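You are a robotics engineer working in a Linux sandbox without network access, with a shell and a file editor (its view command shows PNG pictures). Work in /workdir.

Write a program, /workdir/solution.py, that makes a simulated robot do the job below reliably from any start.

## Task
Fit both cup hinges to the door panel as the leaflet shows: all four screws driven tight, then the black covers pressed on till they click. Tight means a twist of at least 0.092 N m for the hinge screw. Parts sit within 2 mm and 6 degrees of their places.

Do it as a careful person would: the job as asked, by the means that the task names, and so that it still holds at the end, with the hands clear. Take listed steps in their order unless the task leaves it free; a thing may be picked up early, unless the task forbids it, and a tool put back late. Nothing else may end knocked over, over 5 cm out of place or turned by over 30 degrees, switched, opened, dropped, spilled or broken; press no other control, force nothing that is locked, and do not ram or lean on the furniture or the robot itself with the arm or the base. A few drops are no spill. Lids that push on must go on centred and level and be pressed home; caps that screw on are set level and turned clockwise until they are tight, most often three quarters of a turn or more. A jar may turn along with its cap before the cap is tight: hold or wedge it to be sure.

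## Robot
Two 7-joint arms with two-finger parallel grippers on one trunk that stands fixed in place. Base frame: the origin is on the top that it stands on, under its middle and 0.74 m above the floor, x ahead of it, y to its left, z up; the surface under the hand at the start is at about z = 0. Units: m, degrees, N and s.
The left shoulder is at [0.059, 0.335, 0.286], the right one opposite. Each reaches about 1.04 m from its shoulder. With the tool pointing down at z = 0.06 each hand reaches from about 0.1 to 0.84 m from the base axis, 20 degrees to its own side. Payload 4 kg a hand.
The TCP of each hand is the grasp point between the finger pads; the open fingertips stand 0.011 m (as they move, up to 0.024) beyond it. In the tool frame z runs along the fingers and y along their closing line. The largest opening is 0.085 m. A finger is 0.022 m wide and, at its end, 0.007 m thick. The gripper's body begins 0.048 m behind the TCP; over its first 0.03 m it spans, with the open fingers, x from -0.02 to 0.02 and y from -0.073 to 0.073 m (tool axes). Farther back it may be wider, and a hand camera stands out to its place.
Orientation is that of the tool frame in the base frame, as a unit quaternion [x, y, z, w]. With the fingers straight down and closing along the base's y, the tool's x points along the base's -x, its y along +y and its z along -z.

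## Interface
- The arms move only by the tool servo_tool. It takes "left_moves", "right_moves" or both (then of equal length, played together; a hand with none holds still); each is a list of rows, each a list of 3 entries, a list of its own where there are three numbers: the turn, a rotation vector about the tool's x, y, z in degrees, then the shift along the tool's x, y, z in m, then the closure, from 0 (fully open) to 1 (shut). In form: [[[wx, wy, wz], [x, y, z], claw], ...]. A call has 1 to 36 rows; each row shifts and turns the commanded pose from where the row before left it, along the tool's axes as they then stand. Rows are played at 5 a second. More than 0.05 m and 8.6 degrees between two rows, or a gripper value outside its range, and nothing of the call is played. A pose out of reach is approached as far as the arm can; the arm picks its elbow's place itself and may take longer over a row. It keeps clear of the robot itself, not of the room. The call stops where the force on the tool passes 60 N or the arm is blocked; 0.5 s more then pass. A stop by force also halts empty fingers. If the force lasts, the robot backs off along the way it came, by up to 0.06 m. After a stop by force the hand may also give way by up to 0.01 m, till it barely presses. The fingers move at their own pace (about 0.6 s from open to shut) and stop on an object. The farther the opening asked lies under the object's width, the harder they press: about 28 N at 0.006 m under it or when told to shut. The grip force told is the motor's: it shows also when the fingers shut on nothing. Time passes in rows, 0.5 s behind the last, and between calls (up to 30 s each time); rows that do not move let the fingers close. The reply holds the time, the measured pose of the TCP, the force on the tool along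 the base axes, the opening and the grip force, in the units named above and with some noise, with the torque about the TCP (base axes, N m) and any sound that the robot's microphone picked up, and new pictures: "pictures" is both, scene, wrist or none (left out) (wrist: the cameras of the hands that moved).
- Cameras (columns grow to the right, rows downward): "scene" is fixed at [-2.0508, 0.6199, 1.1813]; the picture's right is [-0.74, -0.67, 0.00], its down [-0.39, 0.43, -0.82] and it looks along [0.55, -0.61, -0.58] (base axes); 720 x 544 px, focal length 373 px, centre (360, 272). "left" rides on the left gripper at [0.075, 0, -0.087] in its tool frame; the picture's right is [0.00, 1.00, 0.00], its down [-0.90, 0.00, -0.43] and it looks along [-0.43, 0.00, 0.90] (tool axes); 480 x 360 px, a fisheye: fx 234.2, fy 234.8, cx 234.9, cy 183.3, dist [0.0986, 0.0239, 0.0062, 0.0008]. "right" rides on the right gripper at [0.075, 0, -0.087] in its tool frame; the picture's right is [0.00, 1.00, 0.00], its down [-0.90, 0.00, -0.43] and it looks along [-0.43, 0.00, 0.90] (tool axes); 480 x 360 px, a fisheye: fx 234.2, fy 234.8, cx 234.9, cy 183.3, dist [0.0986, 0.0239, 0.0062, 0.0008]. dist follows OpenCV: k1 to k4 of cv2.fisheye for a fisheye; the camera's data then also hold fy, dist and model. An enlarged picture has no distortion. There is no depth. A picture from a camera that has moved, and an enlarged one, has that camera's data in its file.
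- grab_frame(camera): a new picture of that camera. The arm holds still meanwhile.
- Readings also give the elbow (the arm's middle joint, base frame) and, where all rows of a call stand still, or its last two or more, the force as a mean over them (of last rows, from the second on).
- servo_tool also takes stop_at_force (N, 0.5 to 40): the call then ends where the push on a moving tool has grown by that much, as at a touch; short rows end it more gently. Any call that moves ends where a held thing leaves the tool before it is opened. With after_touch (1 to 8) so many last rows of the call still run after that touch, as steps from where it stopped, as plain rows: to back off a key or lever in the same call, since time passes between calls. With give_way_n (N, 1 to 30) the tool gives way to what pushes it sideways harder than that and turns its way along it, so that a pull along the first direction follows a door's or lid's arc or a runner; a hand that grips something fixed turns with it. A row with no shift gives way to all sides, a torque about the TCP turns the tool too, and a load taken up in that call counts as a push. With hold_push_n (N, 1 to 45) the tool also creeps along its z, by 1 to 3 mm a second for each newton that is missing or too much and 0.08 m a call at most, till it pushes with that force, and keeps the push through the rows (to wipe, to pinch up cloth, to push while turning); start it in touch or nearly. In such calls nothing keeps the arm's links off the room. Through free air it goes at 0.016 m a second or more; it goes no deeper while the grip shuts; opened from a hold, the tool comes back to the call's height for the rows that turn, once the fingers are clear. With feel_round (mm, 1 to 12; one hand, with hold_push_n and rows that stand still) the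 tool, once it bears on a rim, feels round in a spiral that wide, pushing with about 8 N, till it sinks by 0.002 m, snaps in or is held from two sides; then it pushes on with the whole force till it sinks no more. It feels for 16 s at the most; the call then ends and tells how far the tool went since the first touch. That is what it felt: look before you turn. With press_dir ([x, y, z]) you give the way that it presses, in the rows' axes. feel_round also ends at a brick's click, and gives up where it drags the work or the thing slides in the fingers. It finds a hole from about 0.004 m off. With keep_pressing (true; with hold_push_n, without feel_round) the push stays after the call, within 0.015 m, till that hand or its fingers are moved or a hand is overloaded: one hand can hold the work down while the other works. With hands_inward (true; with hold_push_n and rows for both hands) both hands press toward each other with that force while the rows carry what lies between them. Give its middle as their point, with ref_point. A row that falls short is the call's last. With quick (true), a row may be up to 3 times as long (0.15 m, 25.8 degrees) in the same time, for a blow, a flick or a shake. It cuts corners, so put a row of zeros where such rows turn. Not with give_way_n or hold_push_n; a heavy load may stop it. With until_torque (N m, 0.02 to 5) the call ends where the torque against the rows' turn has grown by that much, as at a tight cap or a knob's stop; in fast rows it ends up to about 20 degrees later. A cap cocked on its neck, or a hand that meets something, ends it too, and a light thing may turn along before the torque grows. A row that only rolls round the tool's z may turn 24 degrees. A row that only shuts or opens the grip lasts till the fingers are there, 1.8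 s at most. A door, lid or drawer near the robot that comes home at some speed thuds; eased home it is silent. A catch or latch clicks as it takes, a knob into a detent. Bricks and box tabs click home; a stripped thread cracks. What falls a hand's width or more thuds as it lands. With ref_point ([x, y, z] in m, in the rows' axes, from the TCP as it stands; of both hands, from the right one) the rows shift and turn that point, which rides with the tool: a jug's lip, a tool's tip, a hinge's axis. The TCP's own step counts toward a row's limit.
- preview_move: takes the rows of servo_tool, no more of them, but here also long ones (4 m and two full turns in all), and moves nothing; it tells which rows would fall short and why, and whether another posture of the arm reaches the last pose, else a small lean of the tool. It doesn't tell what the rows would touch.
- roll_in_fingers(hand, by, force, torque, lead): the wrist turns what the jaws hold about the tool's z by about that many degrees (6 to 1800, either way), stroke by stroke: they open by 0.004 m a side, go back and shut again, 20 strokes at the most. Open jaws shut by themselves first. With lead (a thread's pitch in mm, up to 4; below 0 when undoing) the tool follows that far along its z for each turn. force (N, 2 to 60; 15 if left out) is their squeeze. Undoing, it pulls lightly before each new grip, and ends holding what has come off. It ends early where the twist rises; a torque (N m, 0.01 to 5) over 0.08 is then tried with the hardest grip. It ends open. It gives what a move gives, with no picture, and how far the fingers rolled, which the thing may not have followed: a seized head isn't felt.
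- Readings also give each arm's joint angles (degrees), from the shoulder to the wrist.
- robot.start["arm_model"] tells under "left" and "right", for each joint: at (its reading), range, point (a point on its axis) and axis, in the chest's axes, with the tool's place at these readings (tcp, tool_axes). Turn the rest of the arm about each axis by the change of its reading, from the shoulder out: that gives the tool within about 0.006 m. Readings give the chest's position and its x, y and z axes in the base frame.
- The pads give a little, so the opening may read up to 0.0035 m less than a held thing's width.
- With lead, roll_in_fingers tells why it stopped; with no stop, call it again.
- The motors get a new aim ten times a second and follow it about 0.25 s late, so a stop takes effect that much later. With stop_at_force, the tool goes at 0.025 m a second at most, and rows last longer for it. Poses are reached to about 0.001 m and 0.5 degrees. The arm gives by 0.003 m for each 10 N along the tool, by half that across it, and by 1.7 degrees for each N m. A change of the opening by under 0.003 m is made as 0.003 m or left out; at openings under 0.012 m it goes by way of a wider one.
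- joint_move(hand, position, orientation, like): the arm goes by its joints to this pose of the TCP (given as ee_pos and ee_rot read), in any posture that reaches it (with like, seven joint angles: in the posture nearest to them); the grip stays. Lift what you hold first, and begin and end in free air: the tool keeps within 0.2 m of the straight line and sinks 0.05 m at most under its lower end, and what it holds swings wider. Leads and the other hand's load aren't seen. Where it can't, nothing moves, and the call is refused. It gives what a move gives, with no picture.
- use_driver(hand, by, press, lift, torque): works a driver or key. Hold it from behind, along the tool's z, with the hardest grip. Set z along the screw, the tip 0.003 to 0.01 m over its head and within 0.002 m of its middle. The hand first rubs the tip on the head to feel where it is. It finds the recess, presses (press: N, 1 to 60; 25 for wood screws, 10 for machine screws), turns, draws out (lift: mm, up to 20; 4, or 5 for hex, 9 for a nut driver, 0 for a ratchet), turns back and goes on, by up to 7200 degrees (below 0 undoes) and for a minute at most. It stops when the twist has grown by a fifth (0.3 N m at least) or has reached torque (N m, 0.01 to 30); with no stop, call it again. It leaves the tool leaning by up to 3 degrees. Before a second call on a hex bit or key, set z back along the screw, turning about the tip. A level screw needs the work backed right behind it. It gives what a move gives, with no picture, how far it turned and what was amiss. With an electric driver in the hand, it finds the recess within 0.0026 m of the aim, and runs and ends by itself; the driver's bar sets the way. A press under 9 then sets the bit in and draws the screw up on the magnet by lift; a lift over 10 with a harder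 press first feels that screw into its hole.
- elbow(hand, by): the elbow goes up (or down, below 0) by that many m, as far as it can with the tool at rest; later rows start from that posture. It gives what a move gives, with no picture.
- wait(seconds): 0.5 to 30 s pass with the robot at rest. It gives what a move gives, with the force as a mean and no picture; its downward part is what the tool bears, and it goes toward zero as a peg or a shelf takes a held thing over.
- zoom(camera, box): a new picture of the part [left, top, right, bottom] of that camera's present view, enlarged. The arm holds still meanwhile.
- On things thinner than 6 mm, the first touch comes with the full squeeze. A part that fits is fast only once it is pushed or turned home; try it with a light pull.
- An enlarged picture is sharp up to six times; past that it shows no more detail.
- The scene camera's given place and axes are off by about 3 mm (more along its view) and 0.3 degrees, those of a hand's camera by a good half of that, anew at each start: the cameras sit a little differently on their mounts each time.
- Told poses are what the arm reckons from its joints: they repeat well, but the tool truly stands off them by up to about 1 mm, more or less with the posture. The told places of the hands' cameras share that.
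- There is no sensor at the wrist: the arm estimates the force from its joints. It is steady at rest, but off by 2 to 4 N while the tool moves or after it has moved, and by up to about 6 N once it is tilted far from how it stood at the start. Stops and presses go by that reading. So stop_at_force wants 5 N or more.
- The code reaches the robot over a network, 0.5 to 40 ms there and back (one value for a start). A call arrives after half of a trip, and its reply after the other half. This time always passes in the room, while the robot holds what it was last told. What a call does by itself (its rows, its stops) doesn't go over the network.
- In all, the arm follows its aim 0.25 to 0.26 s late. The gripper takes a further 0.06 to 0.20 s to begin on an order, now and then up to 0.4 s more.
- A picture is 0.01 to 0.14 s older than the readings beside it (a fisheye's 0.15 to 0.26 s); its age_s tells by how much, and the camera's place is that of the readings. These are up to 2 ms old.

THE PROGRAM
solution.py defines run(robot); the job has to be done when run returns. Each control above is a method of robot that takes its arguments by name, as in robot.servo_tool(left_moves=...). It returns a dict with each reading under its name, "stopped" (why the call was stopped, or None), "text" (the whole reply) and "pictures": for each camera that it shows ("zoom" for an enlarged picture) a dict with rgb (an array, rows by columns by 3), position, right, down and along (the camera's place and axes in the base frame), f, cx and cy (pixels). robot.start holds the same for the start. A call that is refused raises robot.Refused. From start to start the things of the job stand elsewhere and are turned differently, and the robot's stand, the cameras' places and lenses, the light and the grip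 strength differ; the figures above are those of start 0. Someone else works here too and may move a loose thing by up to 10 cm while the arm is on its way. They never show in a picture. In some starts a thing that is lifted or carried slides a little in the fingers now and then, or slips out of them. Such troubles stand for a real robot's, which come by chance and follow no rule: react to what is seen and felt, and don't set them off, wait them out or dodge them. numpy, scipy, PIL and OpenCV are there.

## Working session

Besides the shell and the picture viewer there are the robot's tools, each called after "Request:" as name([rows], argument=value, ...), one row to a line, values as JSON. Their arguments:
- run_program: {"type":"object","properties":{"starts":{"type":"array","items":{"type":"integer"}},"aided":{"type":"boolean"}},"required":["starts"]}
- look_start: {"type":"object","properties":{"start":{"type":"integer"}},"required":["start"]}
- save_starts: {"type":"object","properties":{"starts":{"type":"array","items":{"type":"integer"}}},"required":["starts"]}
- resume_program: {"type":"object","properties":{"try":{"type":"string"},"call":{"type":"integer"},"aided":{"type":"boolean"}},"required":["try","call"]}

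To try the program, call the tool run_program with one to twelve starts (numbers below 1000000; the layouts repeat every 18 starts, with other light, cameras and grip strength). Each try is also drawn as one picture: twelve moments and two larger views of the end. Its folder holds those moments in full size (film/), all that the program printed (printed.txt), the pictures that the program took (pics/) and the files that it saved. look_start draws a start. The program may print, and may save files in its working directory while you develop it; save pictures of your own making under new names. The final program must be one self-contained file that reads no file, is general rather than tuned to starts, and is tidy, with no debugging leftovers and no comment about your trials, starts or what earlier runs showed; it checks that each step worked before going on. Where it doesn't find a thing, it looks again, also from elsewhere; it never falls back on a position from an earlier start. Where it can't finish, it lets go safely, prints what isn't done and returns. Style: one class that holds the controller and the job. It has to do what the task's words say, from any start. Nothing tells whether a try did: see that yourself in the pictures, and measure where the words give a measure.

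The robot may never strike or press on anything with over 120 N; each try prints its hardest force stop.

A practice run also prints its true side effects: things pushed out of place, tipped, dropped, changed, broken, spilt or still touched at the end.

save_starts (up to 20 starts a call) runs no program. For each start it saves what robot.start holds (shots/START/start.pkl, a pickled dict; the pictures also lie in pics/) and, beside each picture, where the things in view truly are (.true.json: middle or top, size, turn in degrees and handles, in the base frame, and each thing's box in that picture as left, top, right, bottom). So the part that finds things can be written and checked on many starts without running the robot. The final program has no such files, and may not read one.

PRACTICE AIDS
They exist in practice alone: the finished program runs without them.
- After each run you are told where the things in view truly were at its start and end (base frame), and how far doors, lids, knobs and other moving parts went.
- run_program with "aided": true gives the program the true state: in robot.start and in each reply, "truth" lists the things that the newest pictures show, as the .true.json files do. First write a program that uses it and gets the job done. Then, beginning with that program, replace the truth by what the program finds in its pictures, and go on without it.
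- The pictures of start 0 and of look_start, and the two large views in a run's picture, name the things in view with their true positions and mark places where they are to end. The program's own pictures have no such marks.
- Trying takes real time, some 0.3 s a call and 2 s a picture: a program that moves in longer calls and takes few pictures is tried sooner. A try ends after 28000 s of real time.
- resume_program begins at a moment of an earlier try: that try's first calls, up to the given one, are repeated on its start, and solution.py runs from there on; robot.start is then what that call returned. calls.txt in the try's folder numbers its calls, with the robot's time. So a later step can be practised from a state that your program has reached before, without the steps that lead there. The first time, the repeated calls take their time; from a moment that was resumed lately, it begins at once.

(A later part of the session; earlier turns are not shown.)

```bash
cd /workdir && sed -n 420,903p src/f_job.py
```

```text
    def search(self, spots):
        """Looks for loose parts round the spots, from well over whatever may stand there."""
        if self.tool()[2, 3] < 0.15:
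            self.feel(0.05)
        tiles = []
        for spot in spots:
            self.look_over(spot)
            tiles += self.tiles(spot)
        self.find_parts(tiles, HINGES)

    def match_screw(self, middle, view):
        """The frame and agreement of a loose screw, which lies on something or leans in a free hole."""
        fits = [match(SCREW, placed(foot) @ SCREW.rest, view, 0.017)
                for foot in self.supports(SCREW, middle, view.frame[:3, 3], 0.01)]
        fits += [leaning_screw(model, self.mouth(hole), view) for hole in self.holes for model in LEANING_SCREWS
                 if hole.cup.hinge and not hole.screw and np.linalg.norm(self.mouth(hole) - middle) < 0.02]
        return best_fit((frame, score * (glitter(view, frame) > 0.04)) for frame, score in fits)

    def locate(self, thing):
        """Takes a close look at a loose part. Tells whether it is there; if not, it is forgotten."""
        model, middle = thing.model, apply(thing.frame, thing.model.middle)
        view = self.closeup(middle, model.size)
        frame, score = self.match_screw(middle, view) if model is SCREW else match_askew(model, thing.frame, view)
        if score > model.sure:
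            for twin in set(self.twins(model, frame)) - {thing}:
                self.things.remove(twin)
            vars(thing).update(frame=frame, score=1.0, certain=True, examined=True)
            return True
        self.mirages.append((model, thing.frame))
        if thing.certain:
            self.miss(thing, middle)
        else:
            self.things.remove(thing)
        return False

    def locate_driver(self):
        """Takes a close look at the driver's top from over it. Tells whether it is there."""
        view = self.closeup(apply(self.driver.frame, UP * 0.19), DRIVER.size)
        frame, score = match(DRIVER, self.driver.frame, view, 0.02)
        there = score > DRIVER.sure and orange_handle(frame, [view], 0)[1] > 0.15
        if not there:
            frame, _ = orange_handle(self.driver.frame, [self.look_over(self.driver.frame[:3, 3])], 0.13)
        self.move_block(footing(DRIVER, frame))
        return there

    def locate_panel(self, seat):
        """Corrects the panel's place from a close look at one of its seats."""
        point, parts = seat[:3, 3], [(PANEL, np.eye(4))] + [(thing.model, thing.seat) for thing in self.fitted()]
        wide, near = [self.closeup(apply(self.panel.frame, point), size) for size in (0.09, 0.035)]
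        around, shifts = joined(parts, point, 0.12), grid((0.012, 0.012, 0), 1.5 * MM) - UP * self.panel.frame[2, 3]
        frame, _ = best_guess(around, shifted(self.panel.frame, shifts), [wide], 'xyZ', share=0)
        raised, _ = refine(around, frame, [wide], 'xyzZ', blurs=(2, 1, 1), share=0)
        frame = shifted(frame, (raised - frame)[:3, 3] * 0.4 * (abs(raised[2, 3]) < 3 * MM))  # depth shows poorly
        frame, score = refine(joined(parts, point, 0.036), frame, [near], 'xyZ', share=0.4)
        if score < 0.25:
            self.find_panel([self.panel.frame[:2, 3] + shift for shift in ((0, 0), (0, 0.1), (0, -0.1))])
            raise Trouble('the panel is not where it was seen')
        self.move_panel(frame)

    def locate_load(self):
        """Finds how the held thing sits in the fingers. Tells whether it is still held well."""
        load, model, tool = self.load, self.load.thing.model, self.tool()
        views = [self.closeup(apply(tool @ load.hold, point), size, self.pads()) for point, size in model.details]
        axes, spot = placed(yaw=tool_pose(tool)[3]), load.grasp.spot
        slides = grid((model.swing * 0.22 * MM, 0, 0), 1.5 * MM)[:, None] - np.outer(np.linspace(-0.4, 1, 71) * model.play, UP)
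        guesses = [shifted(tool @ placed(spot, pitch=swing) @ shifted(load.taken, -spot), apply(axes, slides.reshape(-1, 3)))
                   for swing in range(-model.swing, model.swing + 1, 7)]
        frame, score = best_guess(model, np.vstack(guesses), views, model.freedom, (5, 3, 1.5), axes=axes, share=0)
        if score < model.sure:
            return False
        load.hold = inverse(tool) @ frame
        return alike(inverse(load.hold) @ placed(spot), inverse(load.taken) @ placed(spot), 0.6 * model.play + MM, max(model.swing, 8))

    def locate_screw(self, hole):
        """Tells whether a screw shows in a hole, and notes how deep it is in."""
        seat = self.flange(hole.cup, hole.y)
        mouth, depths = self.panel.frame @ seat, np.arange(-1.5, 11 if hole.driven else 1.5, 0.5) * MM
        view = self.closeup(apply(mouth, UP * 8 * MM), 0.018)
        frame, score = best_guess(SCREW, shifted(mouth @ STANDING, -np.outer(depths, UP)), [view], 'xy',
                                  others=[(thing.model, thing.frame) for thing in (self.panel, hole.cup.hinge)])
        _, bare = best_guess(BARE_HOLE, shifted(mouth, grid((1.5 * MM, 1.5 * MM, 0), 0.5 * MM)), [view], 'xy')
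        found = inverse(mouth) @ frame
        if score > max(0.12, 0.65 * bare) and np.linalg.norm(found[:2, 3]) < 2.5 * MM:
            hole.screw = hole.screw or self.add(SCREW, frame)
            self.fix(hole.screw, seat @ found)
        elif hole.screw:
            self.miss(hole.screw, frame[:3, 3])
            hole.screw = None
        return hole.screw is not None

    # ------------------------------------------------------------ taking and setting down

    def arrivals(self, hand, grasp_, hold, goals, boxes):
        """The options to bring a part, so held, to goals. A goal has the part's frame, a cost,
        and the shifts from there along which the tool comes in."""
        ways = np.array([[shifted(goal.frame @ inverse(hold), shift) for shift in goal.way] for goal in goals])
        spheres = np.vstack([hand_spheres(grasp_.width), hand_spheres(min(grasp_.width + 7 * MM, 0.085))])
        costs = strain(self.arms[hand], ways, spheres, boxes)
        return [(goal, way[0], cost + goal.cost) for goal, way, cost in zip(goals, ways, costs) if cost < np.inf]

    def transfers(self, thing, frame, goals, final):
        """The options to take a thing from a frame and bring it to one of the goals."""
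        model, boxes, options = thing.model, self.obstacles(thing), []
        all_boxes = boxes + boxes_of([Item(model=model, frame=frame)])
        for grasp_, hand in product(model.grasps, HANDS):
            if final and not grasp_.final:
                continue
            tool, spread = frame @ inverse(grasp_.hold), hand_spheres(grasp_.opening)
            way = np.array([shifted(tool, UP * model.hover * part) for part in (1, 0.5, 0)])
            cost = strain(self.arms[hand], way[None], np.vstack([spread, hand_spheres(grasp_.width)]), boxes)[0]
            if cost < np.inf:
                laden = np.vstack([hand_spheres(grasp_.width), load_spheres(model, grasp_.hold)])
                options += [Item(hand=hand, thing=thing, grasp=grasp_, goal=goal, cost=grasp_.cost + cost + more,
                                 stops=[(way[0], spread, all_boxes), (entry, laden, boxes)])
                            for goal, entry, more in self.arrivals(hand, grasp_, grasp_.hold, goals(grasp_.hold), boxes)]
        return options

    def rests(self, model):
        """Goals that set a part down on a free place of the panel."""
        frames, boxes = [], self.obstacles(self.panel, self.stand)
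        for x, y in product((-0.055, -0.01), (-0.09, 0, 0.09)):
            point = apply(self.panel.frame, (x, y, PANEL_TOP))
            if gaps(np.array([[*point, 0.04]]), boxes, 0)[0] > 0:
                frames += [placed(point, yaw) @ model.rest for yaw in range(0, 360, 30)]
        return [Item(frame=frame, cost=0, way=[UP * model.hover, UP * 2 * MM]) for frame in frames]

    def pick(self, model):
        """The loose part to take next; looks for one if none is known. A screw, which is too small
        to be sure of from afar, and a part that couldn't be taken are looked at closely first."""
        def promise(part):
            return part.score * 0.4 ** part.misses

        for looks in range(12):
            if self.missed_at:
                self.search([self.missed_at.pop()])
            if max(map(promise, self.loose(model)), default=0) < (0.14 if looks % 4 == 3 else 0.03):
                self.search(self.survey_spots())
            if not self.loose(model):
                break
            thing = max(self.loose(model), key=promise)
            if thing.examined or not (model is SCREW or thing.misses):
                return thing
            thing.score *= 0.8
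            self.look_at(apply(thing.frame, model.middle), (0.16, 0.19, 0.24), 17, range(0, 360, 30))
            if self.locate(thing):
                return thing
        raise Trouble(f'no loose {model.name} was found')

    def relay(self, thing, goals=None):
        """The option to move a thing onto the panel, so that it lies well for the goals, if any."""
        rests = self.rests(thing.model)
        for rest in rests if goals else ():
            rest.cost = min((option.cost for option in self.transfers(thing, rest.frame, goals, True)), default=np.inf)
        rests = [rest for rest in rests if rest.cost < np.inf]
        return self.plan(self.transfers(thing, thing.frame, lambda hold: rests, False)) if rests else None

    def make_room(self, thing):
        """The option to move a loose part that hems a thing in."""
        near = [other for model in (HINGE, COVER) for other in self.loose(model)
                if other is not thing and difference(other.frame, thing.frame)[0] < 0.1]
        return near and self.relay(min(near, key=lambda other: difference(other.frame, thing.frame)[0]))

    def fetch(self, model, goals):
        """Takes up a part so that it can be brought to one of the goals. Where it lies badly for
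        that, it is first set down on the panel in a better way."""
        for _ in range(5):
            if self.load:
                return
            thing = self.driver if model is DRIVER else self.pick(model)
            option = direct = self.plan(self.transfers(thing, thing.frame, goals, True))
            if model is not DRIVER and not (direct and direct.total < 5 + 2 * thing.moves):
                option = self.relay(thing, goals) or direct
            if model is not DRIVER and (not option or thing.misses % 3 == 2):
                option = self.make_room(thing) or option
            if not option:
                thing.misses += 1
                break
            if self.take(option) and option is not direct:
                option.thing.moves += 1
                self.set_down([option.goal])
        if not self.load:
            raise Trouble(f'no way to take the {model.name} was found')

    def take(self, option):
        """Takes up a thing, unless a close look shows that it lies otherwise than was thought."""
        thing, grasp_, model, planned = option.thing, option.grasp, option.thing.model, option.thing.frame
        self.use(option.hand)
        self.grip(min(grasp_.opening, self.reading('opening')))
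        self.travel(option.stops[0][0])
        self.grip(grasp_.opening)
        if not (self.locate_driver() if model is DRIVER else self.locate(thing)) or not alike(planned, thing.frame, 0.01, 12):
            return False
        target = thing.frame @ inverse(grasp_.hold)
        self.settle(shifted(target, UP * model.hover * (0.4 if model is SCREW else 0.9)), grasp_.spot, MM)
        self.feel(target[2, 3] + 2 * MM - self.tool()[2, 3], step=3 * MM)
        if self.tool()[2, 3] < target[2, 3] + 4 * MM:
            self.settle(target, grasp_.spot, (0.35 if model is SCREW else 0.8) * MM)
            hold = shifted(grasp_.hold, (apply(inverse(self.tool()) @ target, grasp_.spot) - grasp_.spot) * [1, 0, 1])
            self.grip(0)
            if abs(self.reading('opening') - grasp_.width) < 2.5 * MM:
                self.load, thing.misses = Item(thing=thing, grasp=grasp_, taken=hold, hold=hold, misses=0), 0
                self.rise(model.hover, 0.008)
                return True
            self.grip(grasp_.opening)
        thing.misses += 1
        self.dead_ends.append(option.stops[0][0])
        self.rise(target[2, 3] + model.hover - self.tool()[2, 3])
        raise Trouble(f'the fingers did not get hold of the {model.name}')

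    def bring(self, goals):
        """Carries the load to where the way in to the best of the goals begins. Gives that goal."""
        load, boxes, spheres = self.load, self.obstacles(), self.spheres(self.hand)
        option = self.plan([Item(hand=self.hand, goal=goal, cost=cost, stops=[(entry, spheres, boxes)])
                            for goal, entry, cost in self.arrivals(self.hand, load.grasp, load.hold, goals, boxes)])
        if option is None:
            raise Trouble(f'no way to bring the {load.thing.model.name} was found')
        self.travel(option.stops[0][0])
        return option.goal

    def present(self, model, goals):
        """Fetches a part, brings it to one of the goals and makes sure how it is held. Gives the goal."""
        if self.load and not (self.load.thing.model.name == model.name and self.load.grasp.final):
            self.put_aside()
        self.fetch(model, goals)
        goal, planned = self.bring(goals(self.load.hold)), self.load.hold
        if not self.locate_load():
            self.put_aside()
            raise Trouble(f'the {model.name} did not sit well in the fingers')
        return goal if difference(planned, self.load.hold)[1] < 6 else self.bring(goals(self.load.hold))

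    def height_over(self, frame, point=np.zeros(3)):
        return (apply(self.tool() @ self.load.hold, point) - apply(frame, point))[2]

    def hover(self, frame, height, point=np.zeros(3), tolerance=0.5 * MM):
        """Brings the load over a frame and down to a height, with its given point precisely in place.
        After setbacks it aims a little aside. Tells whether it got there without a touch."""
        aside = self.dice.uniform(-1, 1, 3) * [1, 1, 0] * min(self.setbacks, 4) * 0.25 * MM
        target = shifted(frame @ inverse(self.load.hold), aside + UP * height)
        self.slide(shifted(target, UP * max(self.height_over(frame, point) - height, 0)), 0.012)
        if self.feel(height - self.height_over(frame, point)):
            return False
        self.settle(target, apply(self.load.hold, point), tolerance)
        return True

    def insert(self, frame, height, slack, tolerance, point=np.zeros(3), force=6):
        """Lowers the load from a height into its frame. If it stops short by more than the slack,
        it is lifted clear again."""
        if self.hover(frame, height, point, tolerance):
            self.feel(-height - 4 * MM, force, min(height / 6, 2 * MM))
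        if self.height_over(frame, point) > slack:
            self.load.misses += 1
            self.rise(height + 0.01, 4 * MM)
            raise Trouble(f'the {self.load.thing.model.name} did not go in')

    def snapped(self):
        """Whether something was heard to snap on, and not to pop off again."""
        return self.sounds.rfind('snap') > self.sounds.rfind('pop')

    def press(self, force):
        """Pushes down until something snaps on or the push has a force, and then takes the push off."""
        for _ in range(16):
            if not self.snapped() and self.reading('force')[2] < force:
                self.rise(-1.5 * MM)
        self.rise(max(self.reading('force')[2] - 3, 0) * 0.33 * MM)

    def release(self, spare, height):
        """Opens the fingers by so much and lifts them off. Gives the thing."""
        load, self.load = self.load, None
        load.thing.frame = self.tool() @ load.hold
        self.grip(load.grasp.width + spare)
        self.rise(height, 6 * MM)
        return load.thing

    def set_down(self, goals):
        goal, model = self.bring(goals), self.load.thing.model
        if self.hover(goal.frame, 4 * MM, tolerance=MM):
            self.feel(-(4.5 if model is SCREW else 8) * MM, 6, MM)
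        vars(self.release(0.012, model.hover)).update(frame=goal.frame, examined=False)

    def put_aside(self):
        """Sets the load down on the panel or where it came from; the driver goes into its block."""
        thing = self.load.thing
        if thing is self.driver:
            self.return_driver()
        else:
            self.set_down(self.rests(thing.model) + [Item(frame=thing.frame, cost=2, way=[UP * thing.model.hover, UP * 2 * MM])])

    # ------------------------------------------------------------ the steps of the job

    def fit_hinge(self, cup):
        def goals(hold):
            frame = self.panel.frame @ cup.seat
            aside = (frame @ inverse(hold))[:3, 1] * (0.06 if abs(hold[1, 1]) > 0.7 else 0.045)
            return [Item(frame=frame, cost=0, way=[side * aside + UP * 0.06, UP * 0.06, UP * 0.03, UP * 0]) for side in (-1, 1)]

        self.present(HINGE, goals)
        self.locate_panel(cup.seat @ placed(UP * (PANEL_TOP - CUP_FLOOR)))
        seat = self.panel.frame @ cup.seat
        self.insert(seat, PANEL_TOP - CUP_FLOOR + 3 * MM, 4 * MM, 0.55 * MM, force=8)
        hinge = self.release(0.02, HINGE.hover)
        view = self.closeup(apply(seat, UP * HINGE.level), HINGE.size)
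        frame, score = best_fit(refine(HINGE, turned(seat, yaw) @ LEAN, [view], blurs=(5, 3, 1.5),
                                       others=[(PANEL, self.panel.frame)]) for yaw in (-6, 0, 6))
        hinge.model, hinge.frame = HINGE, frame
        if score < HINGE.sure or not alike(frame, seat @ LEAN, 3 * MM, 1.5 + 0.2 * self.setbacks):
            raise Trouble('the hinge does not sit true in its cup')
        cup.hinge, cup.seat = hinge, turned(cup.seat, wrap(heading(frame[:3, 0]) - heading(seat[:3, 0])))
        self.fix(hinge, cup.seat @ LEAN)

    def stand_screw(self, hole):
        seat = self.flange(hole.cup, hole.y)

        def goals(hold):
            frames = [(turned(self.panel.frame @ seat @ STANDING, yaw), yaw) for yaw in range(-150, 181, 30)]
            return [Item(frame=frame, cost=(yaw / 120) ** 2, yaw=yaw,
                         way=[side * frame[:3, 1] * 0.03 + UP * 0.025, UP * 0.025, UP * 0])
                    for frame, yaw in frames for side in (-1, 1)]

        if hole.tried and not self.load:
            self.look_at(self.mouth(hole) + UP * 8 * MM, (0.18, 0.22), 12, range(0, 360, 30), (-30, 30))
            self.locate_panel(seat)
            if self.locate_screw(hole):
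                return
            hole.tried = self.locate(self.add(SCREW, placed(self.mouth(hole)) @ SCREW.rest, certain=False))
        goal = self.present(SCREW, goals)
        entry, hole.tried = self.tool(), True
        self.locate_panel(seat)
        self.insert(turned(self.panel.frame @ seat @ STANDING, goal.yaw), 4.7 * MM, 1.7 * MM, 0.25 * MM, SCREW_TIP, 5)
        hole.screw = self.release(7 * MM, 0.025)
        self.slide(entry, 0.012)
        self.fix(hole.screw, seat @ STANDING)
        self.locate_panel(seat)
        if not self.locate_screw(hole):
            raise Trouble('the screw did not stay in its hole')

    def drive_screw(self, hole):
        seat = self.flange(hole.cup, hole.y)

        def goals(hold):
            frames = [turned(self.panel.frame @ hole.screw.seat, yaw) for yaw in range(0, 360, 30)]
            return [Item(frame=frame, cost=0.5 * (1 + (frame @ inverse(hold))[0, 0]),
                         way=[UP * 0.035 - (frame @ inverse(hold))[:3, 0] * 0.018, UP * 0.012, -UP * 0.012])
                    for frame in frames]

        yaw = heading(self.present(DRIVER, goals).frame[:3, 0])
        self.locate_panel(seat)
        if not self.locate_screw(hole):
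            raise Trouble('the screw is no longer in its hole')
        head = apply(hole.screw.frame, UP * 2.1 * MM)
        if not self.hover(placed(head, yaw), 7 * MM):
            self.rise(0.01)
            raise Trouble('the driver touched something on its way down')
        self.sounds, hole.driven = '', True
        self.call('use_driver', hand=self.hand, by=7200, press=12, lift=5, torque=0.13)
        deepest, clicked = self.tool(), 'click' in self.sounds
        self.withdraw()
        self.locate_load()
        if not clicked or (deepest @ self.load.hold)[2, 3] > (self.panel.frame @ seat @ DRIVEN)[2, 3] + 2 * MM:
            raise Trouble('the screw was not driven home')
        hole.tight = True
        self.fix(hole.screw, seat @ DRIVEN)
        self.fix(hole.cup.hinge, hole.cup.seat)

    def withdraw(self):
        """Eases the bit out of the screw, so that it doesn't lift the panel."""
        for _ in range(5):
            self.rise(2 * MM, MM)
        self.rise(0.03, 0.005)

    def return_driver(self):
        home = self.block.frame @ DRIVER.rest
        aside = -(home @ inverse(self.load.hold))[:3, 0] * 0.025
        self.bring([Item(frame=home, cost=0, way=[aside + UP * 0.1, UP * 0.08, UP * 0])])
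        self.locate_load()
        frame, score = match(BLOCK, self.block.frame, self.closeup(apply(self.block.frame, UP * BLOCK.level), BLOCK.size), 0.02)
        if score < BLOCK.sure:
            spots = [self.block.frame[:2, 3] + shift for shift in ((0, 0), (-0.08, 0), (0, -0.08))]
            self.block.frame = self.find(BLOCK, spots, BLOCK.level, 2 * MM, 0.3)[0]
            raise Trouble('the tool block is not where it was seen')
        self.block.frame = frame
        self.insert(frame @ DRIVER.rest, 0.07, 6 * MM, 0.6 * MM, force=10)
        self.release(0.03, 0.06)
        self.move_block(frame)

    def fit_cover(self, cup):
        seat = self.flange(cup)

        def goals(hold):
            frame = self.panel.frame @ seat
            back = -frame[:3, 0] * 0.012
            return [Item(frame=turned(frame, yaw), yaw=yaw, cost=0.5 * (1 + (turned(frame, yaw) @ inverse(hold))[0, 0]),
                         way=[back + UP * 0.075, back + UP * 0.02, UP * 0.011, UP * 0]) for yaw in (0, 180)]

        for sighting in self.loose(SCREW):
            self.things.remove(sighting)
        goal = self.present(COVER, goals)
        self.locate_panel(seat)
        frame = turned(self.panel.frame @ seat @ placed(COVER_AIMS[cup.presses % len(COVER_AIMS)]), goal.yaw)
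        self.slide(shifted(frame @ inverse(self.load.hold), goal.way[1]), 0.012)
        self.insert(frame, 4 * MM, 3.5 * MM, 0.3 * MM)
        self.hover(frame, self.height_over(frame), tolerance=0.3 * MM)
        cup.presses, self.sounds = cup.presses + 1, ''
        self.press(25)
        cover = self.release(0.019, 0.025)
        cover.frame = shifted(frame, UP * 1.5 * MM)
        if not self.snapped():
            self.press_from_above()
        self.feel(0.06, 15, 6 * MM)
        if not self.snapped():
            raise Trouble('the cover did not click')
        cup.cover = cover
        self.fix(cover, seat)

    def press_from_above(self):
        """Presses on a cover with the fingertips; between the pads it slides under a hard push."""
        self.grip(0.046)
        self.feel(-0.02, 6, 2 * MM)
        self.press(32)

    def wake(self):
        """Lifts both hands clear, parks them, and calibrates their cameras."""
        for self.hand in HANDS:
            x, _, z = self.tool()[:3, 3]
            self.rise(max(0.33 - z, 0), 0.03)
            self.slide(shifted(self.tool(), (min(0.45 - x, 0), 0, 0)), 0.03)
        for self.hand in HANDS[::-1]:
            self.parked = False
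            self.park()
            self.calibrate()
        self.awake = True

    def steps_left(self):
        """What remains to do, in its order, as (description, method, arguments)."""
        steps = [] if self.awake else [('get the arms ready', self.wake, ())]
        steps += [] if self.driver else [('find the panel and the parts', self.survey, ())]
        steps += [(f'fit {cup.name}', self.fit_hinge, (cup,)) for cup in self.cups if not cup.hinge]
        standing = [(f'set {hole.name}', self.stand_screw, (hole,)) for hole in self.holes if not hole.screw]
        driving = [(f'tighten {hole.name}', self.drive_screw, (hole,)) for hole in self.holes if not hole.tight]
        if self.load and self.load.thing is self.driver and (standing or not driving):
            steps.append(('put the driver back', self.return_driver, ()))
        return steps + standing + driving + [(f'press the cover on {cup.name}', self.fit_cover, (cup,))
                                             for cup in self.cups if not cup.cover]

    def let_go(self):
        """Sets the load down right where it is, by touch, and lifts the hand clear."""
        self.feel(-self.tool()[2, 3])
        self.miss(self.release(0.015, 0.08), self.tool()[:3, 3])

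    def start_afresh(self, finally_=False):
        """Frees the hand and takes the arm back to its plain posture. The driver, which can't stand
        by itself, is only let go of outside its block at the very end."""
        if self.load:
            self.attempt('put the load aside', self.put_aside)
        if self.load and (finally_ or self.load.thing is not self.driver):
            self.let_go()
        if not self.load:
            self.park()

    def attempt(self, description, step, arguments=()):
        try:
            step(*arguments)
        except Trouble as trouble:
            print(f'Trying to {description}: {trouble}.')
            return False
        return True

    def run(self):
        for _ in range(120):
            if not self.steps_left() or self.setbacks > 15:
                break
            if self.attempt(*self.steps_left()[0]):
                self.setbacks, self.dead_ends = 0, []
            else:
                self.setbacks += 1
                if self.setbacks % 4 == 0 or self.load and self.load.misses >= 2:
                    self.attempt('start afresh', self.start_afresh)
        self.attempt('clear the hands', self.start_afresh, (True,))
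        for description, _, _ in self.steps_left():
            print(f'Not done: {description}.')


def run(robot):
    HingeFitter(robot).run()
```

```bash
cd /workdir && cat src/e_room.py && cat dev/log.py
```

```text
# ---------------------------------------------------------------- room to move

def hand_spheres(opening):
    """Spheres (x, y, z, radius) in the tool's frame that fill the fingers, wrist and camera."""
    half, end = opening / MM / 2, pad_end(opening) / MM
    finger = [(x, half + 3.5, end - back, 3.5) for x in (-7.5, 0, 7.5) for back in (3.5, 11, 19, 27)]
    finger += [(0, half + 8, end - 32, 10), (0, half + 18, end - 48, 15), (0, half / 2 + 8, end - 62, 20),
               (0, half / 2 + 40, -72, 16)]
    body = [(0, 0, -100, 39), (0, 0, -130, 42), (0, 0, -165, 45), (0, 0, -200, 45), (0, 0, -235, 45),
            (0, 0, -270, 46), (0, 0, -310, 50), (82, 0, -102, 25), (50, 0, -125, 25)]
    return np.array(finger + [(x, -y, z, radius) for x, y, z, radius in finger] + body) * MM


def load_spheres(model, hold):
    """Points all over a held thing's boxes, as spheres in the tool's frame."""
    points = [point for low, high in model.boxes for point in
              product(*[np.linspace(a, b, int((b - a) / 0.025) + 2) for a, b in zip(low, high)])]
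    return np.column_stack([apply(hold, points), np.zeros(len(points))])


def carried(frames, spheres):
    """The spheres of a tool at each of its frames."""
    centres = spheres[:, :3] @ frames[..., :3, :3].swapaxes(-1, -2) + frames[..., None, :3, 3]
    return np.concatenate([centres, np.broadcast_to(spheres[:, 3:], centres.shape[:-1] + (1,))], -1)


def link_spheres(shoulder, elbow, wrist):
    """Spheres along the upper arm and the forearm."""
    centres = np.stack([a + (b - a) * part for a, b in ((shoulder, elbow), (elbow, wrist))
                        for part in (0.4, 0.6, 0.8, 1.0)], -2)
    return np.concatenate([centres, np.full(centres.shape[:-1] + (1,), 0.048)], -1)


def boxes_of(things):
    return [(shifted(thing.frame, thing.frame[:3, :3] @ (low + high) / 2), (high - low) / 2)
            for thing in things for low, high in thing.model.boxes]


def gaps(spheres, boxes, margin):
    """How far each sphere is from the nearest box; boxes over margin below it don't count."""
    flat = spheres.reshape(-1, 4)
    result, bottom = np.full(len(flat), 1.0), flat[:, 2] - flat[:, 3] - margin
    for frame, half in boxes:
        near = np.flatnonzero(bottom < frame[2, 3] + np.abs(frame[2, :3]) @ half)
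        outside = np.abs((flat[near, :3] - frame[:3, 3]) @ frame[:3, :3]) - half
        distance = np.linalg.norm(np.maximum(outside, 0), axis=1) + np.minimum(outside.max(1, initial=-1), 0)
        result[near] = np.minimum(result[near], distance - flat[near, 3])
    return result.reshape(spheres.shape[:-1])


def screened(point, eye, boxes, margin):
    """Whether one of the boxes, grown by the margin, holds a point or hides it from the eye."""
    bodies = [np.column_stack([np.vstack([np.eye(3), -np.eye(3)]), -np.tile(half + margin, 2)]) @ inverse(frame)
              for frame, half in boxes]
    return hidden(point[None], eye, bodies)[0]


def strain(arm, frames, spheres, boxes):
    """The cost of each row of tool frames for an arm with its elbow up: infinite where one of them
    is out of reach or has no room, and high near the limits of the joints."""
    upper, fore, last = arm.lengths
    wrist = frames[..., :3, 3] - last * frames[..., :3, 2]
    reach, along = np.linalg.norm(wrist - arm.shoulder, axis=-1, keepdims=True), unit(wrist - arm.shoulder)
    foot = np.minimum((upper ** 2 - fore ** 2 + reach ** 2) / (2 * reach), upper)
    elbow = arm.shoulder + along * foot + unit(UP - along * along[..., 2:]) * np.sqrt(upper ** 2 - foot ** 2)
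    forearm = np.einsum('...i,...ij', unit(wrist - elbow), frames[..., :3, :3])
    bend, roll, reach = np.degrees(np.arccos(forearm[..., 2])), np.abs(heading(forearm)), reach[..., 0]
    cost = (((reach - 0.5) / 0.22) ** 4 + (np.maximum(roll - 135, 0) / 30) ** 2
            + (np.maximum(np.abs(bend - 62) - 35, 0) / 18) ** 2)
    cost = np.where((reach > 0.26) & (reach < 0.715) & (bend < 120), cost, np.inf).max(1)
    near = np.isfinite(cost)
    spheres = np.concatenate([carried(frames[near], spheres), link_spheres(arm.shoulder, elbow[near], wrist[near])], 2)
    gap = gaps(spheres, boxes + arm.fence, 0).min((1, 2), initial=1)
    cost[near] += np.where(gap < 0, np.inf, 3 * np.maximum(1 - gap / (8 * MM), 0) ** 2)
    return cost


def path(centre, start, goal, height, bend, haste, count):
    """Tool poses from start to goal: up to the height, across, and down again. With bend they go
    round the centre, with haste the tool hangs straight on the way. The first and the last five
    are on the upright legs."""
    ends = np.array([start, goal])
    ends[:, 2] = np.maximum(ends[:, 2], height)
    across, offsets = np.linspace(*ends, count + 1), ends[:, :2] - centre[:2]
    part = np.linspace(0, 1, count + 1) ** (1 + haste)
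    across[:, 4] = start[4] * part[::-1] + goal[4] * part
    if bend:
        radius = np.linspace(*np.linalg.norm(offsets, axis=1), count + 1)
        angle = np.radians(np.linspace(*heading(offsets), count + 1))
        across[:, :2] = centre[:2] + (radius * [np.cos(angle), np.sin(angle)]).T
    return np.vstack([np.linspace(start, ends[0], 6)[:-1], across, np.linspace(ends[1], goal, 6)[1:]])


def route(arm, joints, start, goal, spheres, boxes):
    """The best way between two tool frames that keeps the arm inside its limits and clear of
    the boxes: its frames, its cost and the joint angles at its end. None if there is no way.
    Wrist and links that are near a box at the start need only come no nearer."""
    start, goal = tool_pose(start), tool_pose(goal)
    turn = wrap(goal[3] - start[3])
    for winding in (turn, turn - np.copysign(360, turn)):
        goal[3] = start[3] + winding
        count = int(max(np.linalg.norm(goal[:3] - start[:3]) / 0.025, np.linalg.norm(goal[3:] - start[3:]) / 7.5)) + 1
        poses = np.array([path(arm.shoulder, start, goal, min(start[2], goal[2]) + rise, bend, haste, count)
                          for rise in (0, 0.025, 0.06, 0.12, 0.2, 0.3) for bend in (True, False)
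                          for haste in ((0, 2) if max(abs(start[4]), abs(goal[4])) > 30 and count > 8 else (0,))])
        frames = tool_frames(poses)
        angles, places, misses = follow(arm, np.tile(joints, (len(poses), 1)), frames)
        slack = np.degrees(np.minimum(angles - arm.limits[:, 0], arm.limits[:, 1] - angles)).min(2)
        able = (slack >= min(3, slack[0, 0] - 0.5)).all(1) & (misses < 0.01).all(1)
        if not able.any():
            continue
        frames, angles, slack = frames[able], angles[able], slack[able]
        links = link_spheres(arm.shoulder, places[able][..., 3, :], places[able][..., 5, :])
        body = np.concatenate([carried(frames, spheres), links], 2)
        gap = gaps(body, boxes + arm.fence, 0.025)
        margins = np.minimum(np.minimum(np.arange(count + 1), np.arange(count, -1, -1)) + 1, 4) * 3 * MM
        needed = np.concatenate([[min(gap[0, 0].min() - MM, 0)] * 5, margins, [0] * 5])[:, None]
        needed = np.where(body[0, 0, :, 3] > 0.03, np.minimum(needed, gap[0, 0] - MM), needed)
        cost = (np.linalg.norm(np.diff(frames[..., :3, 3], axis=1), axis=2).sum(1)
                + 0.05 * np.abs(np.diff(angles, axis=1)).sum((1, 2))
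                + 0.5 * np.maximum(1 - gap[:, 5:-5].min((1, 2)) / 0.025, 0)
                + np.maximum(1 - slack[:, 5:].min(1) / 20, 0) ** 2 + 2 * np.maximum(1 - slack[:, -1] / 25, 0) ** 2
                + (angles[:, -1, 2] / 1.5) ** 4 + 3 * np.clip(1 - angles[:, 5:, 5].min(1) / 0.4, 0, 1) ** 2)
        cost[(gap < needed).any((1, 2))] = np.inf
        if np.isfinite(cost.min()):
            return Item(frames=frames[cost.argmin()], cost=cost.min(), joints=angles[cost.argmin(), -1])
    return None


# ---------------------------------------------------------------- ways to hold the parts

def grasp(model, point, yaw, pitch, spot, width, opening, cost, final=True):
    """A hold in which a point of the resting part, given from its place on the table, lies at a
    spot of the tool. Only a final one serves to fit the part; the others can set it aside."""
    hold = placed(spot) @ inverse(tool_frames([*point, yaw, pitch])) @ model.rest
    return Item(hold=hold, spot=np.array(spot), width=width * MM, opening=opening * MM, cost=cost, final=final)


def low_spot(depth, pitch, width, aside=0):
    """The spot of the pads that lies depth over their lowest point: at their end or corner."""
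    inset = depth / (abs(np.sin(np.radians(pitch))) + np.cos(np.radians(pitch)))
    return np.array([-np.sign(pitch) * (11 - inset) if pitch else aside, 0, pad_end(width * MM) / MM - inset]) * MM


PITCHES = (0, 20, -20, 40, -35, 60)
HEAD = SCREW.rest[:3, 3]

# A part is approached from and lifted to its hover. In the fingers it is looked at in its details
# (point, size); it may have slid down by its play, swung between the pads, and moved with its freedom.
vars(HINGE).update(hover=0.065, details=[((0, 0, 0.008), 0.05)], play=0.046, swing=28, freedom='xyzY', grasps=[
    grasp(HINGE, (POST_X * MM, 0, 0.042), yaw, pitch, (0, 0, 0.01), width, 38, abs(yaw) / 150 + abs(pitch) / 25)
    for yaw, width in ((0, 16.9), (90, 12.7), (-90, 12.7), (180, 16.9)) for pitch in PITCHES])
vars(COVER).update(hover=0.04, details=[((0, 0, 0.006), 0.04)], play=0.008, swing=0, freedom='xyzY', grasps=[
    grasp(COVER, UP * 5 * MM, yaw, pitch, low_spot(3.5 if pitch else 3, pitch, width), width, width + 19,
          abs(pitch) / 40, width == 66 and not pitch)
    for yaw, width in ((0, 66), (90, 23), (-90, 23), (180, 66)) for pitch in PITCHES])
vars(DRIVER).update(hover=0.09, details=[((0, 0, 0.06), 0.05), ((0, 0, 0.205), 0.04)], play=0.024, swing=0,
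                    freedom='xyzXY', grasps=[
    grasp(DRIVER, UP * 0.205, yaw, 0, (-2 * MM, 0, 0), 42, 72, 0) for yaw in (0, 180)])
vars(SCREW).update(hover=0.03, details=[(SCREW.middle, 0.02)], play=0.004, swing=0, freedom='yzX', grasps=[
    *[grasp(SCREW, HEAD, 0, pitch, low_spot(3.9, pitch, 8.9), 8.9, 20, abs(pitch - 62) / 20) for pitch in (54, 62, 70)],
    *[grasp(SCREW, HEAD, yaw, 0, low_spot(3.6, 0, 8.9, aside), 8.9, 18, 0.4, False)
      for yaw in (0, 180) for aside in (-7, 7)],
    *[grasp(SCREW, HEAD, yaw + skew, pitch, low_spot(3.6, pitch, 8.9), 8.9, 18 + abs(skew) / 5,
            abs(pitch) / 40 + (skew / 22) ** 2, False)
      for yaw in (0, 180) for pitch in PITCHES for skew in (0, -15, 15, -30, 30, -45, 45)],
    *[grasp(SCREW, UP * 3.5 * MM, yaw + skew, pitch, low_spot(3, pitch, 16.5), 16.5, 27,
            2 + abs(pitch) / 30 + abs(skew) / 6, False)
      for yaw in (-90, 90) for pitch in PITCHES[:5] for skew in (0, -12, 12, -25, 25)]])


def fallen_hinge(pitch, face):
    """A hinge that has tipped over, so that a face of its post is on top. It is taken by the post."""
    model = lying(HINGE, pitch, (face, 0, 35), size=0.065, hover=0.05)
    post = apply(model.rest, (POST_X * MM, 0, 0.045))
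    model.grasps = [grasp(model, post, yaw, lean, low_spot(5, lean, 16.9), 16.9, 34, 0.3 - abs(lean) / 200)
                    for yaw in (0, 180) for lean in (0, 25, -25, 45, -45, 60)]
    return model


# A fallen hinge lies flat on one of two sides, or with one of its ends up on something.
HINGES = [HINGE] + [fallen_hinge(pitch + tilt, face) for tilt in (0, 15, -15) for pitch, face in ((91, 3.65), (-109.5, 16.35))]

# A cover goes on within about a millimetre of its place; these offsets are tried in turn.
COVER_AIMS = np.array([(x - 0.4, y, 0) for y in (0, 1.2, -1.2) for x in (0, -1.2, 1.2)]) * MM


# ======== development harness (not part of the final program)
import pickle, time, functools, traceback, os
_LOG = open('log.txt', 'w'); _T0 = time.time(); _J = [None]; _N = [0, 0]
HINGE1, HINGE2, HINGE3, HINGE4, HINGE5, HINGE6 = HINGES[1:]
def _w(*a):
    t = _J[0].state.get('time', 0) if _J[0] else 0
    _LOG.write('%6.1f c%-4d ' % (t, _N[0]) + ' '.join(str(x) for x in a) + '\n'); _LOG.flush()
def _d(f): return '(%.1f %.1f %.1f|%.1f %.1f %.1f)' % (*(f[:3, 3] * 1000), *Rotation.from_matrix(f[:3, :3]).as_euler('ZYX', degrees=True))
def _p(f): return '(%.1f %.1f %.1f|%.0f %.0f)' % (*(f[:3, 3] * 1000), *tool_pose(f)[3:])
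def _name(m): return next((k for k, v in globals().items() if v is m and k.isupper()), 'joined')
_CTX = []; _QUIET = ('choose', 'feel', 'hover', 'travel', 'insert', 'note')
def _wrap(name):
    f = getattr(HingeFitter, name)
    @functools.wraps(f)
    def g(self, *a, **k):
        _J[0] = self; _CTX.append(name); t = time.time()
        if name not in _QUIET: _w('>' * len(_CTX), name, self.hand[0], *[getattr(x, 'name', '') for x in a if isinstance(x, Item)])
        try: r = f(self, *a, **k)
        except Trouble as e:
            if not hasattr(e, 'said'): e.said = 1; _w('!! TROUBLE in', name, ':', e)
            raise
        finally: _CTX.pop()
        if name == 'choose': _w('   choose', len(a[0]), 'finite', sum(o.cost < np.inf for o in a[0]), '->', r and (r.hand, round(r.total, 2), [_p(s[0]) for s in r.stops]), '%.1fs' % (time.time() - t))
        if name == 'travel': _w('   at', self.hand[0], _p(self.tool()), 'J', self.reading('joint angles').round().astype(int).tolist())
        if name in ('feel', 'hover'): _w('  ', name, r, _p(self.tool()), 'F', self.reading('force').tolist(), 'load', self.load and _d(self.tool() @ self.load.hold))
        if name in ('take', 'locate_load') and self.load: _w('   hold', r, _d(self.load.hold), 'off', _d(inverse(self.load.grasp.hold) @ self.load.hold), 'open', self.reading('opening'), 'grip', self.state.get(self.hand + '_finger_force'))
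        if name in ('locate', 'locate_driver', 'locate_screw', 'locate_load', 'take') and not r: _w('!! FALSE from', name)
        if name == 'locate_screw' and r: _w('   screw seat', _d(inverse(self.flange(a[0].cup, a[0].y)) @ a[0].screw.seat))
        if name == 'calibrate': _w('   mount', _d(self.mount[self.hand]))
        if name == 'find_parts':
            for th in self.things[3:]:
                if th.model.name: _w('    thing', _name(th.model), _d(th.frame), round(float(th.score), 2), '?' * (not th.certain), 'fitted' * (th.seat is not None))
        return r
    setattr(HingeFitter, name, g)
for _n in '''calibrate park travel choose feel hover insert look_at find find_furnishings find_parts survey search locate locate_driver locate_panel locate_load locate_screw
 fetch take bring set_down put_aside fit_hinge stand_screw drive_screw withdraw return_driver fit_cover release start_afresh let_go press press_from_above'''.split(): _wrap(_n)
_call0 = HingeFitter.call
def _call(self, name, **k):
    _J[0] = self; r = _call0(self, name, **k); _N[0] += 1
    if name in ('zoom', 'grab_frame'):
        pic = r['pictures']['zoom' if name == 'zoom' else k['camera']]
        _N[1] += 1; tr = [t for t in r.get('truth', []) or []]
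        rec = dict(n=_N[1], call=_N[0], ctx=list(_CTX), hand=self.hand, tool=self.tool(), opening=float(self.reading('opening')), cam=self.tool() @ self.mount[self.hand], truth=tr,
                   pic={**pic, 'rgb': cv2.imencode('.jpg', np.ascontiguousarray(np.asarray(pic['rgb'], np.uint8)[..., ::-1]), [cv2.IMWRITE_JPEG_QUALITY, 97, cv2.IMWRITE_JPEG_SAMPLING_FACTOR, cv2.IMWRITE_JPEG_SAMPLING_FACTOR_444])[1]},
                   hold=self.load and self.load.hold.copy(), load=self.load and _name(self.load.thing.model), things=[(_name(t.model), t.frame.copy(), None if t.seat is None else t.seat.copy()) for t in self.things])
        with open('views.pk', 'ab') as f: pickle.dump(rec, f)
        if _CTX and _CTX[-1] not in ('survey', 'search', 'calibrate', 'find'):
            _w('   view', _N[1], [(t['name'].split()[-1], *[round(c * 1000) for c in t['centre']], t.get('yaw'), t.get('tilt')) for t in tr if any(s in t['name'] for s in ('hinge screw', 'cup hinge', 'cover', 'laminated', 'tool block')) or t['name'] == 'electric cross screwdriver'] if tr else '')
    elif name == 'preview_move':
        if f'{self.hand} hand would fall short' in r: _w('!! preview', r['text'][:200].replace('\n', ' '))
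    elif r.get('stopped') or r.get('heard') or name not in ('servo_tool', 'wait') or (_CTX and _CTX[-1] in ('withdraw', 'press')):
        _w('   *', name, 'stop:', (r.get('stopped') or '')[:90], 'heard:', r.get('heard'), 'turned', r.get('turned'), _p(self.tool()), 'F', self.reading('force').tolist(), 'T', self.reading('wrist_torque').tolist(), 'open', self.reading('opening'))
        if name == 'use_driver': _w('   text', r['text'][:100].replace('\n', ' '), {a: b for a, b in r.items() if not a.startswith(('left', 'right', 'chest', 'text', 'pictures', 'truth'))})
    return r
HingeFitter.call = _call
_DEPTH = [0]
def _wrapf(name):
    f = globals()[name]
    def g(*a, **k):
        _DEPTH[0] += 1
        try: r = f(*a, **k)
        finally: _DEPTH[0] -= 1
        if not _DEPTH[0] and _CTX and _CTX[-1] not in ('find_parts',) and r[0] is not None:
            m = _name(a[0]) if isinstance(a[0], Item) else 'ORANGE'
            _w('   fit', 'v%d' % _N[1], name, m, _d(r[0]), '%.2f' % r[1], 'from', _d(a[1]) if isinstance(a[1], np.ndarray) and a[1].shape == (4, 4) else '')
            with open('fits.pk', 'ab') as o: pickle.dump(dict(n=_N[1], ctx=list(_CTX), model=m, frame=r[0], score=r[1], guess=a[1] if isinstance(a[1], np.ndarray) else None), o)
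        return r
    globals()[name] = g
for _n in ('refine', 'match', 'sweep', 'orange_handle', 'best_guess', 'match_askew', 'leaning_screw'): _wrapf(_n)
_glitter0 = glitter
def glitter(*a):
    r = _glitter0(*a); _w('   glitter %.3f' % r); return r
_run0 = run
def run(robot):
    try: _run0(robot)
    except Exception: _w(traceback.format_exc()); print(traceback.format_exc()[-120:])
    _w('END real', round(time.time() - _T0), 'cpu', round(time.process_time()))
    print('sim', _J[0].state.get('time'), 'real', round(time.time() - _T0), 'calls', _N)
```

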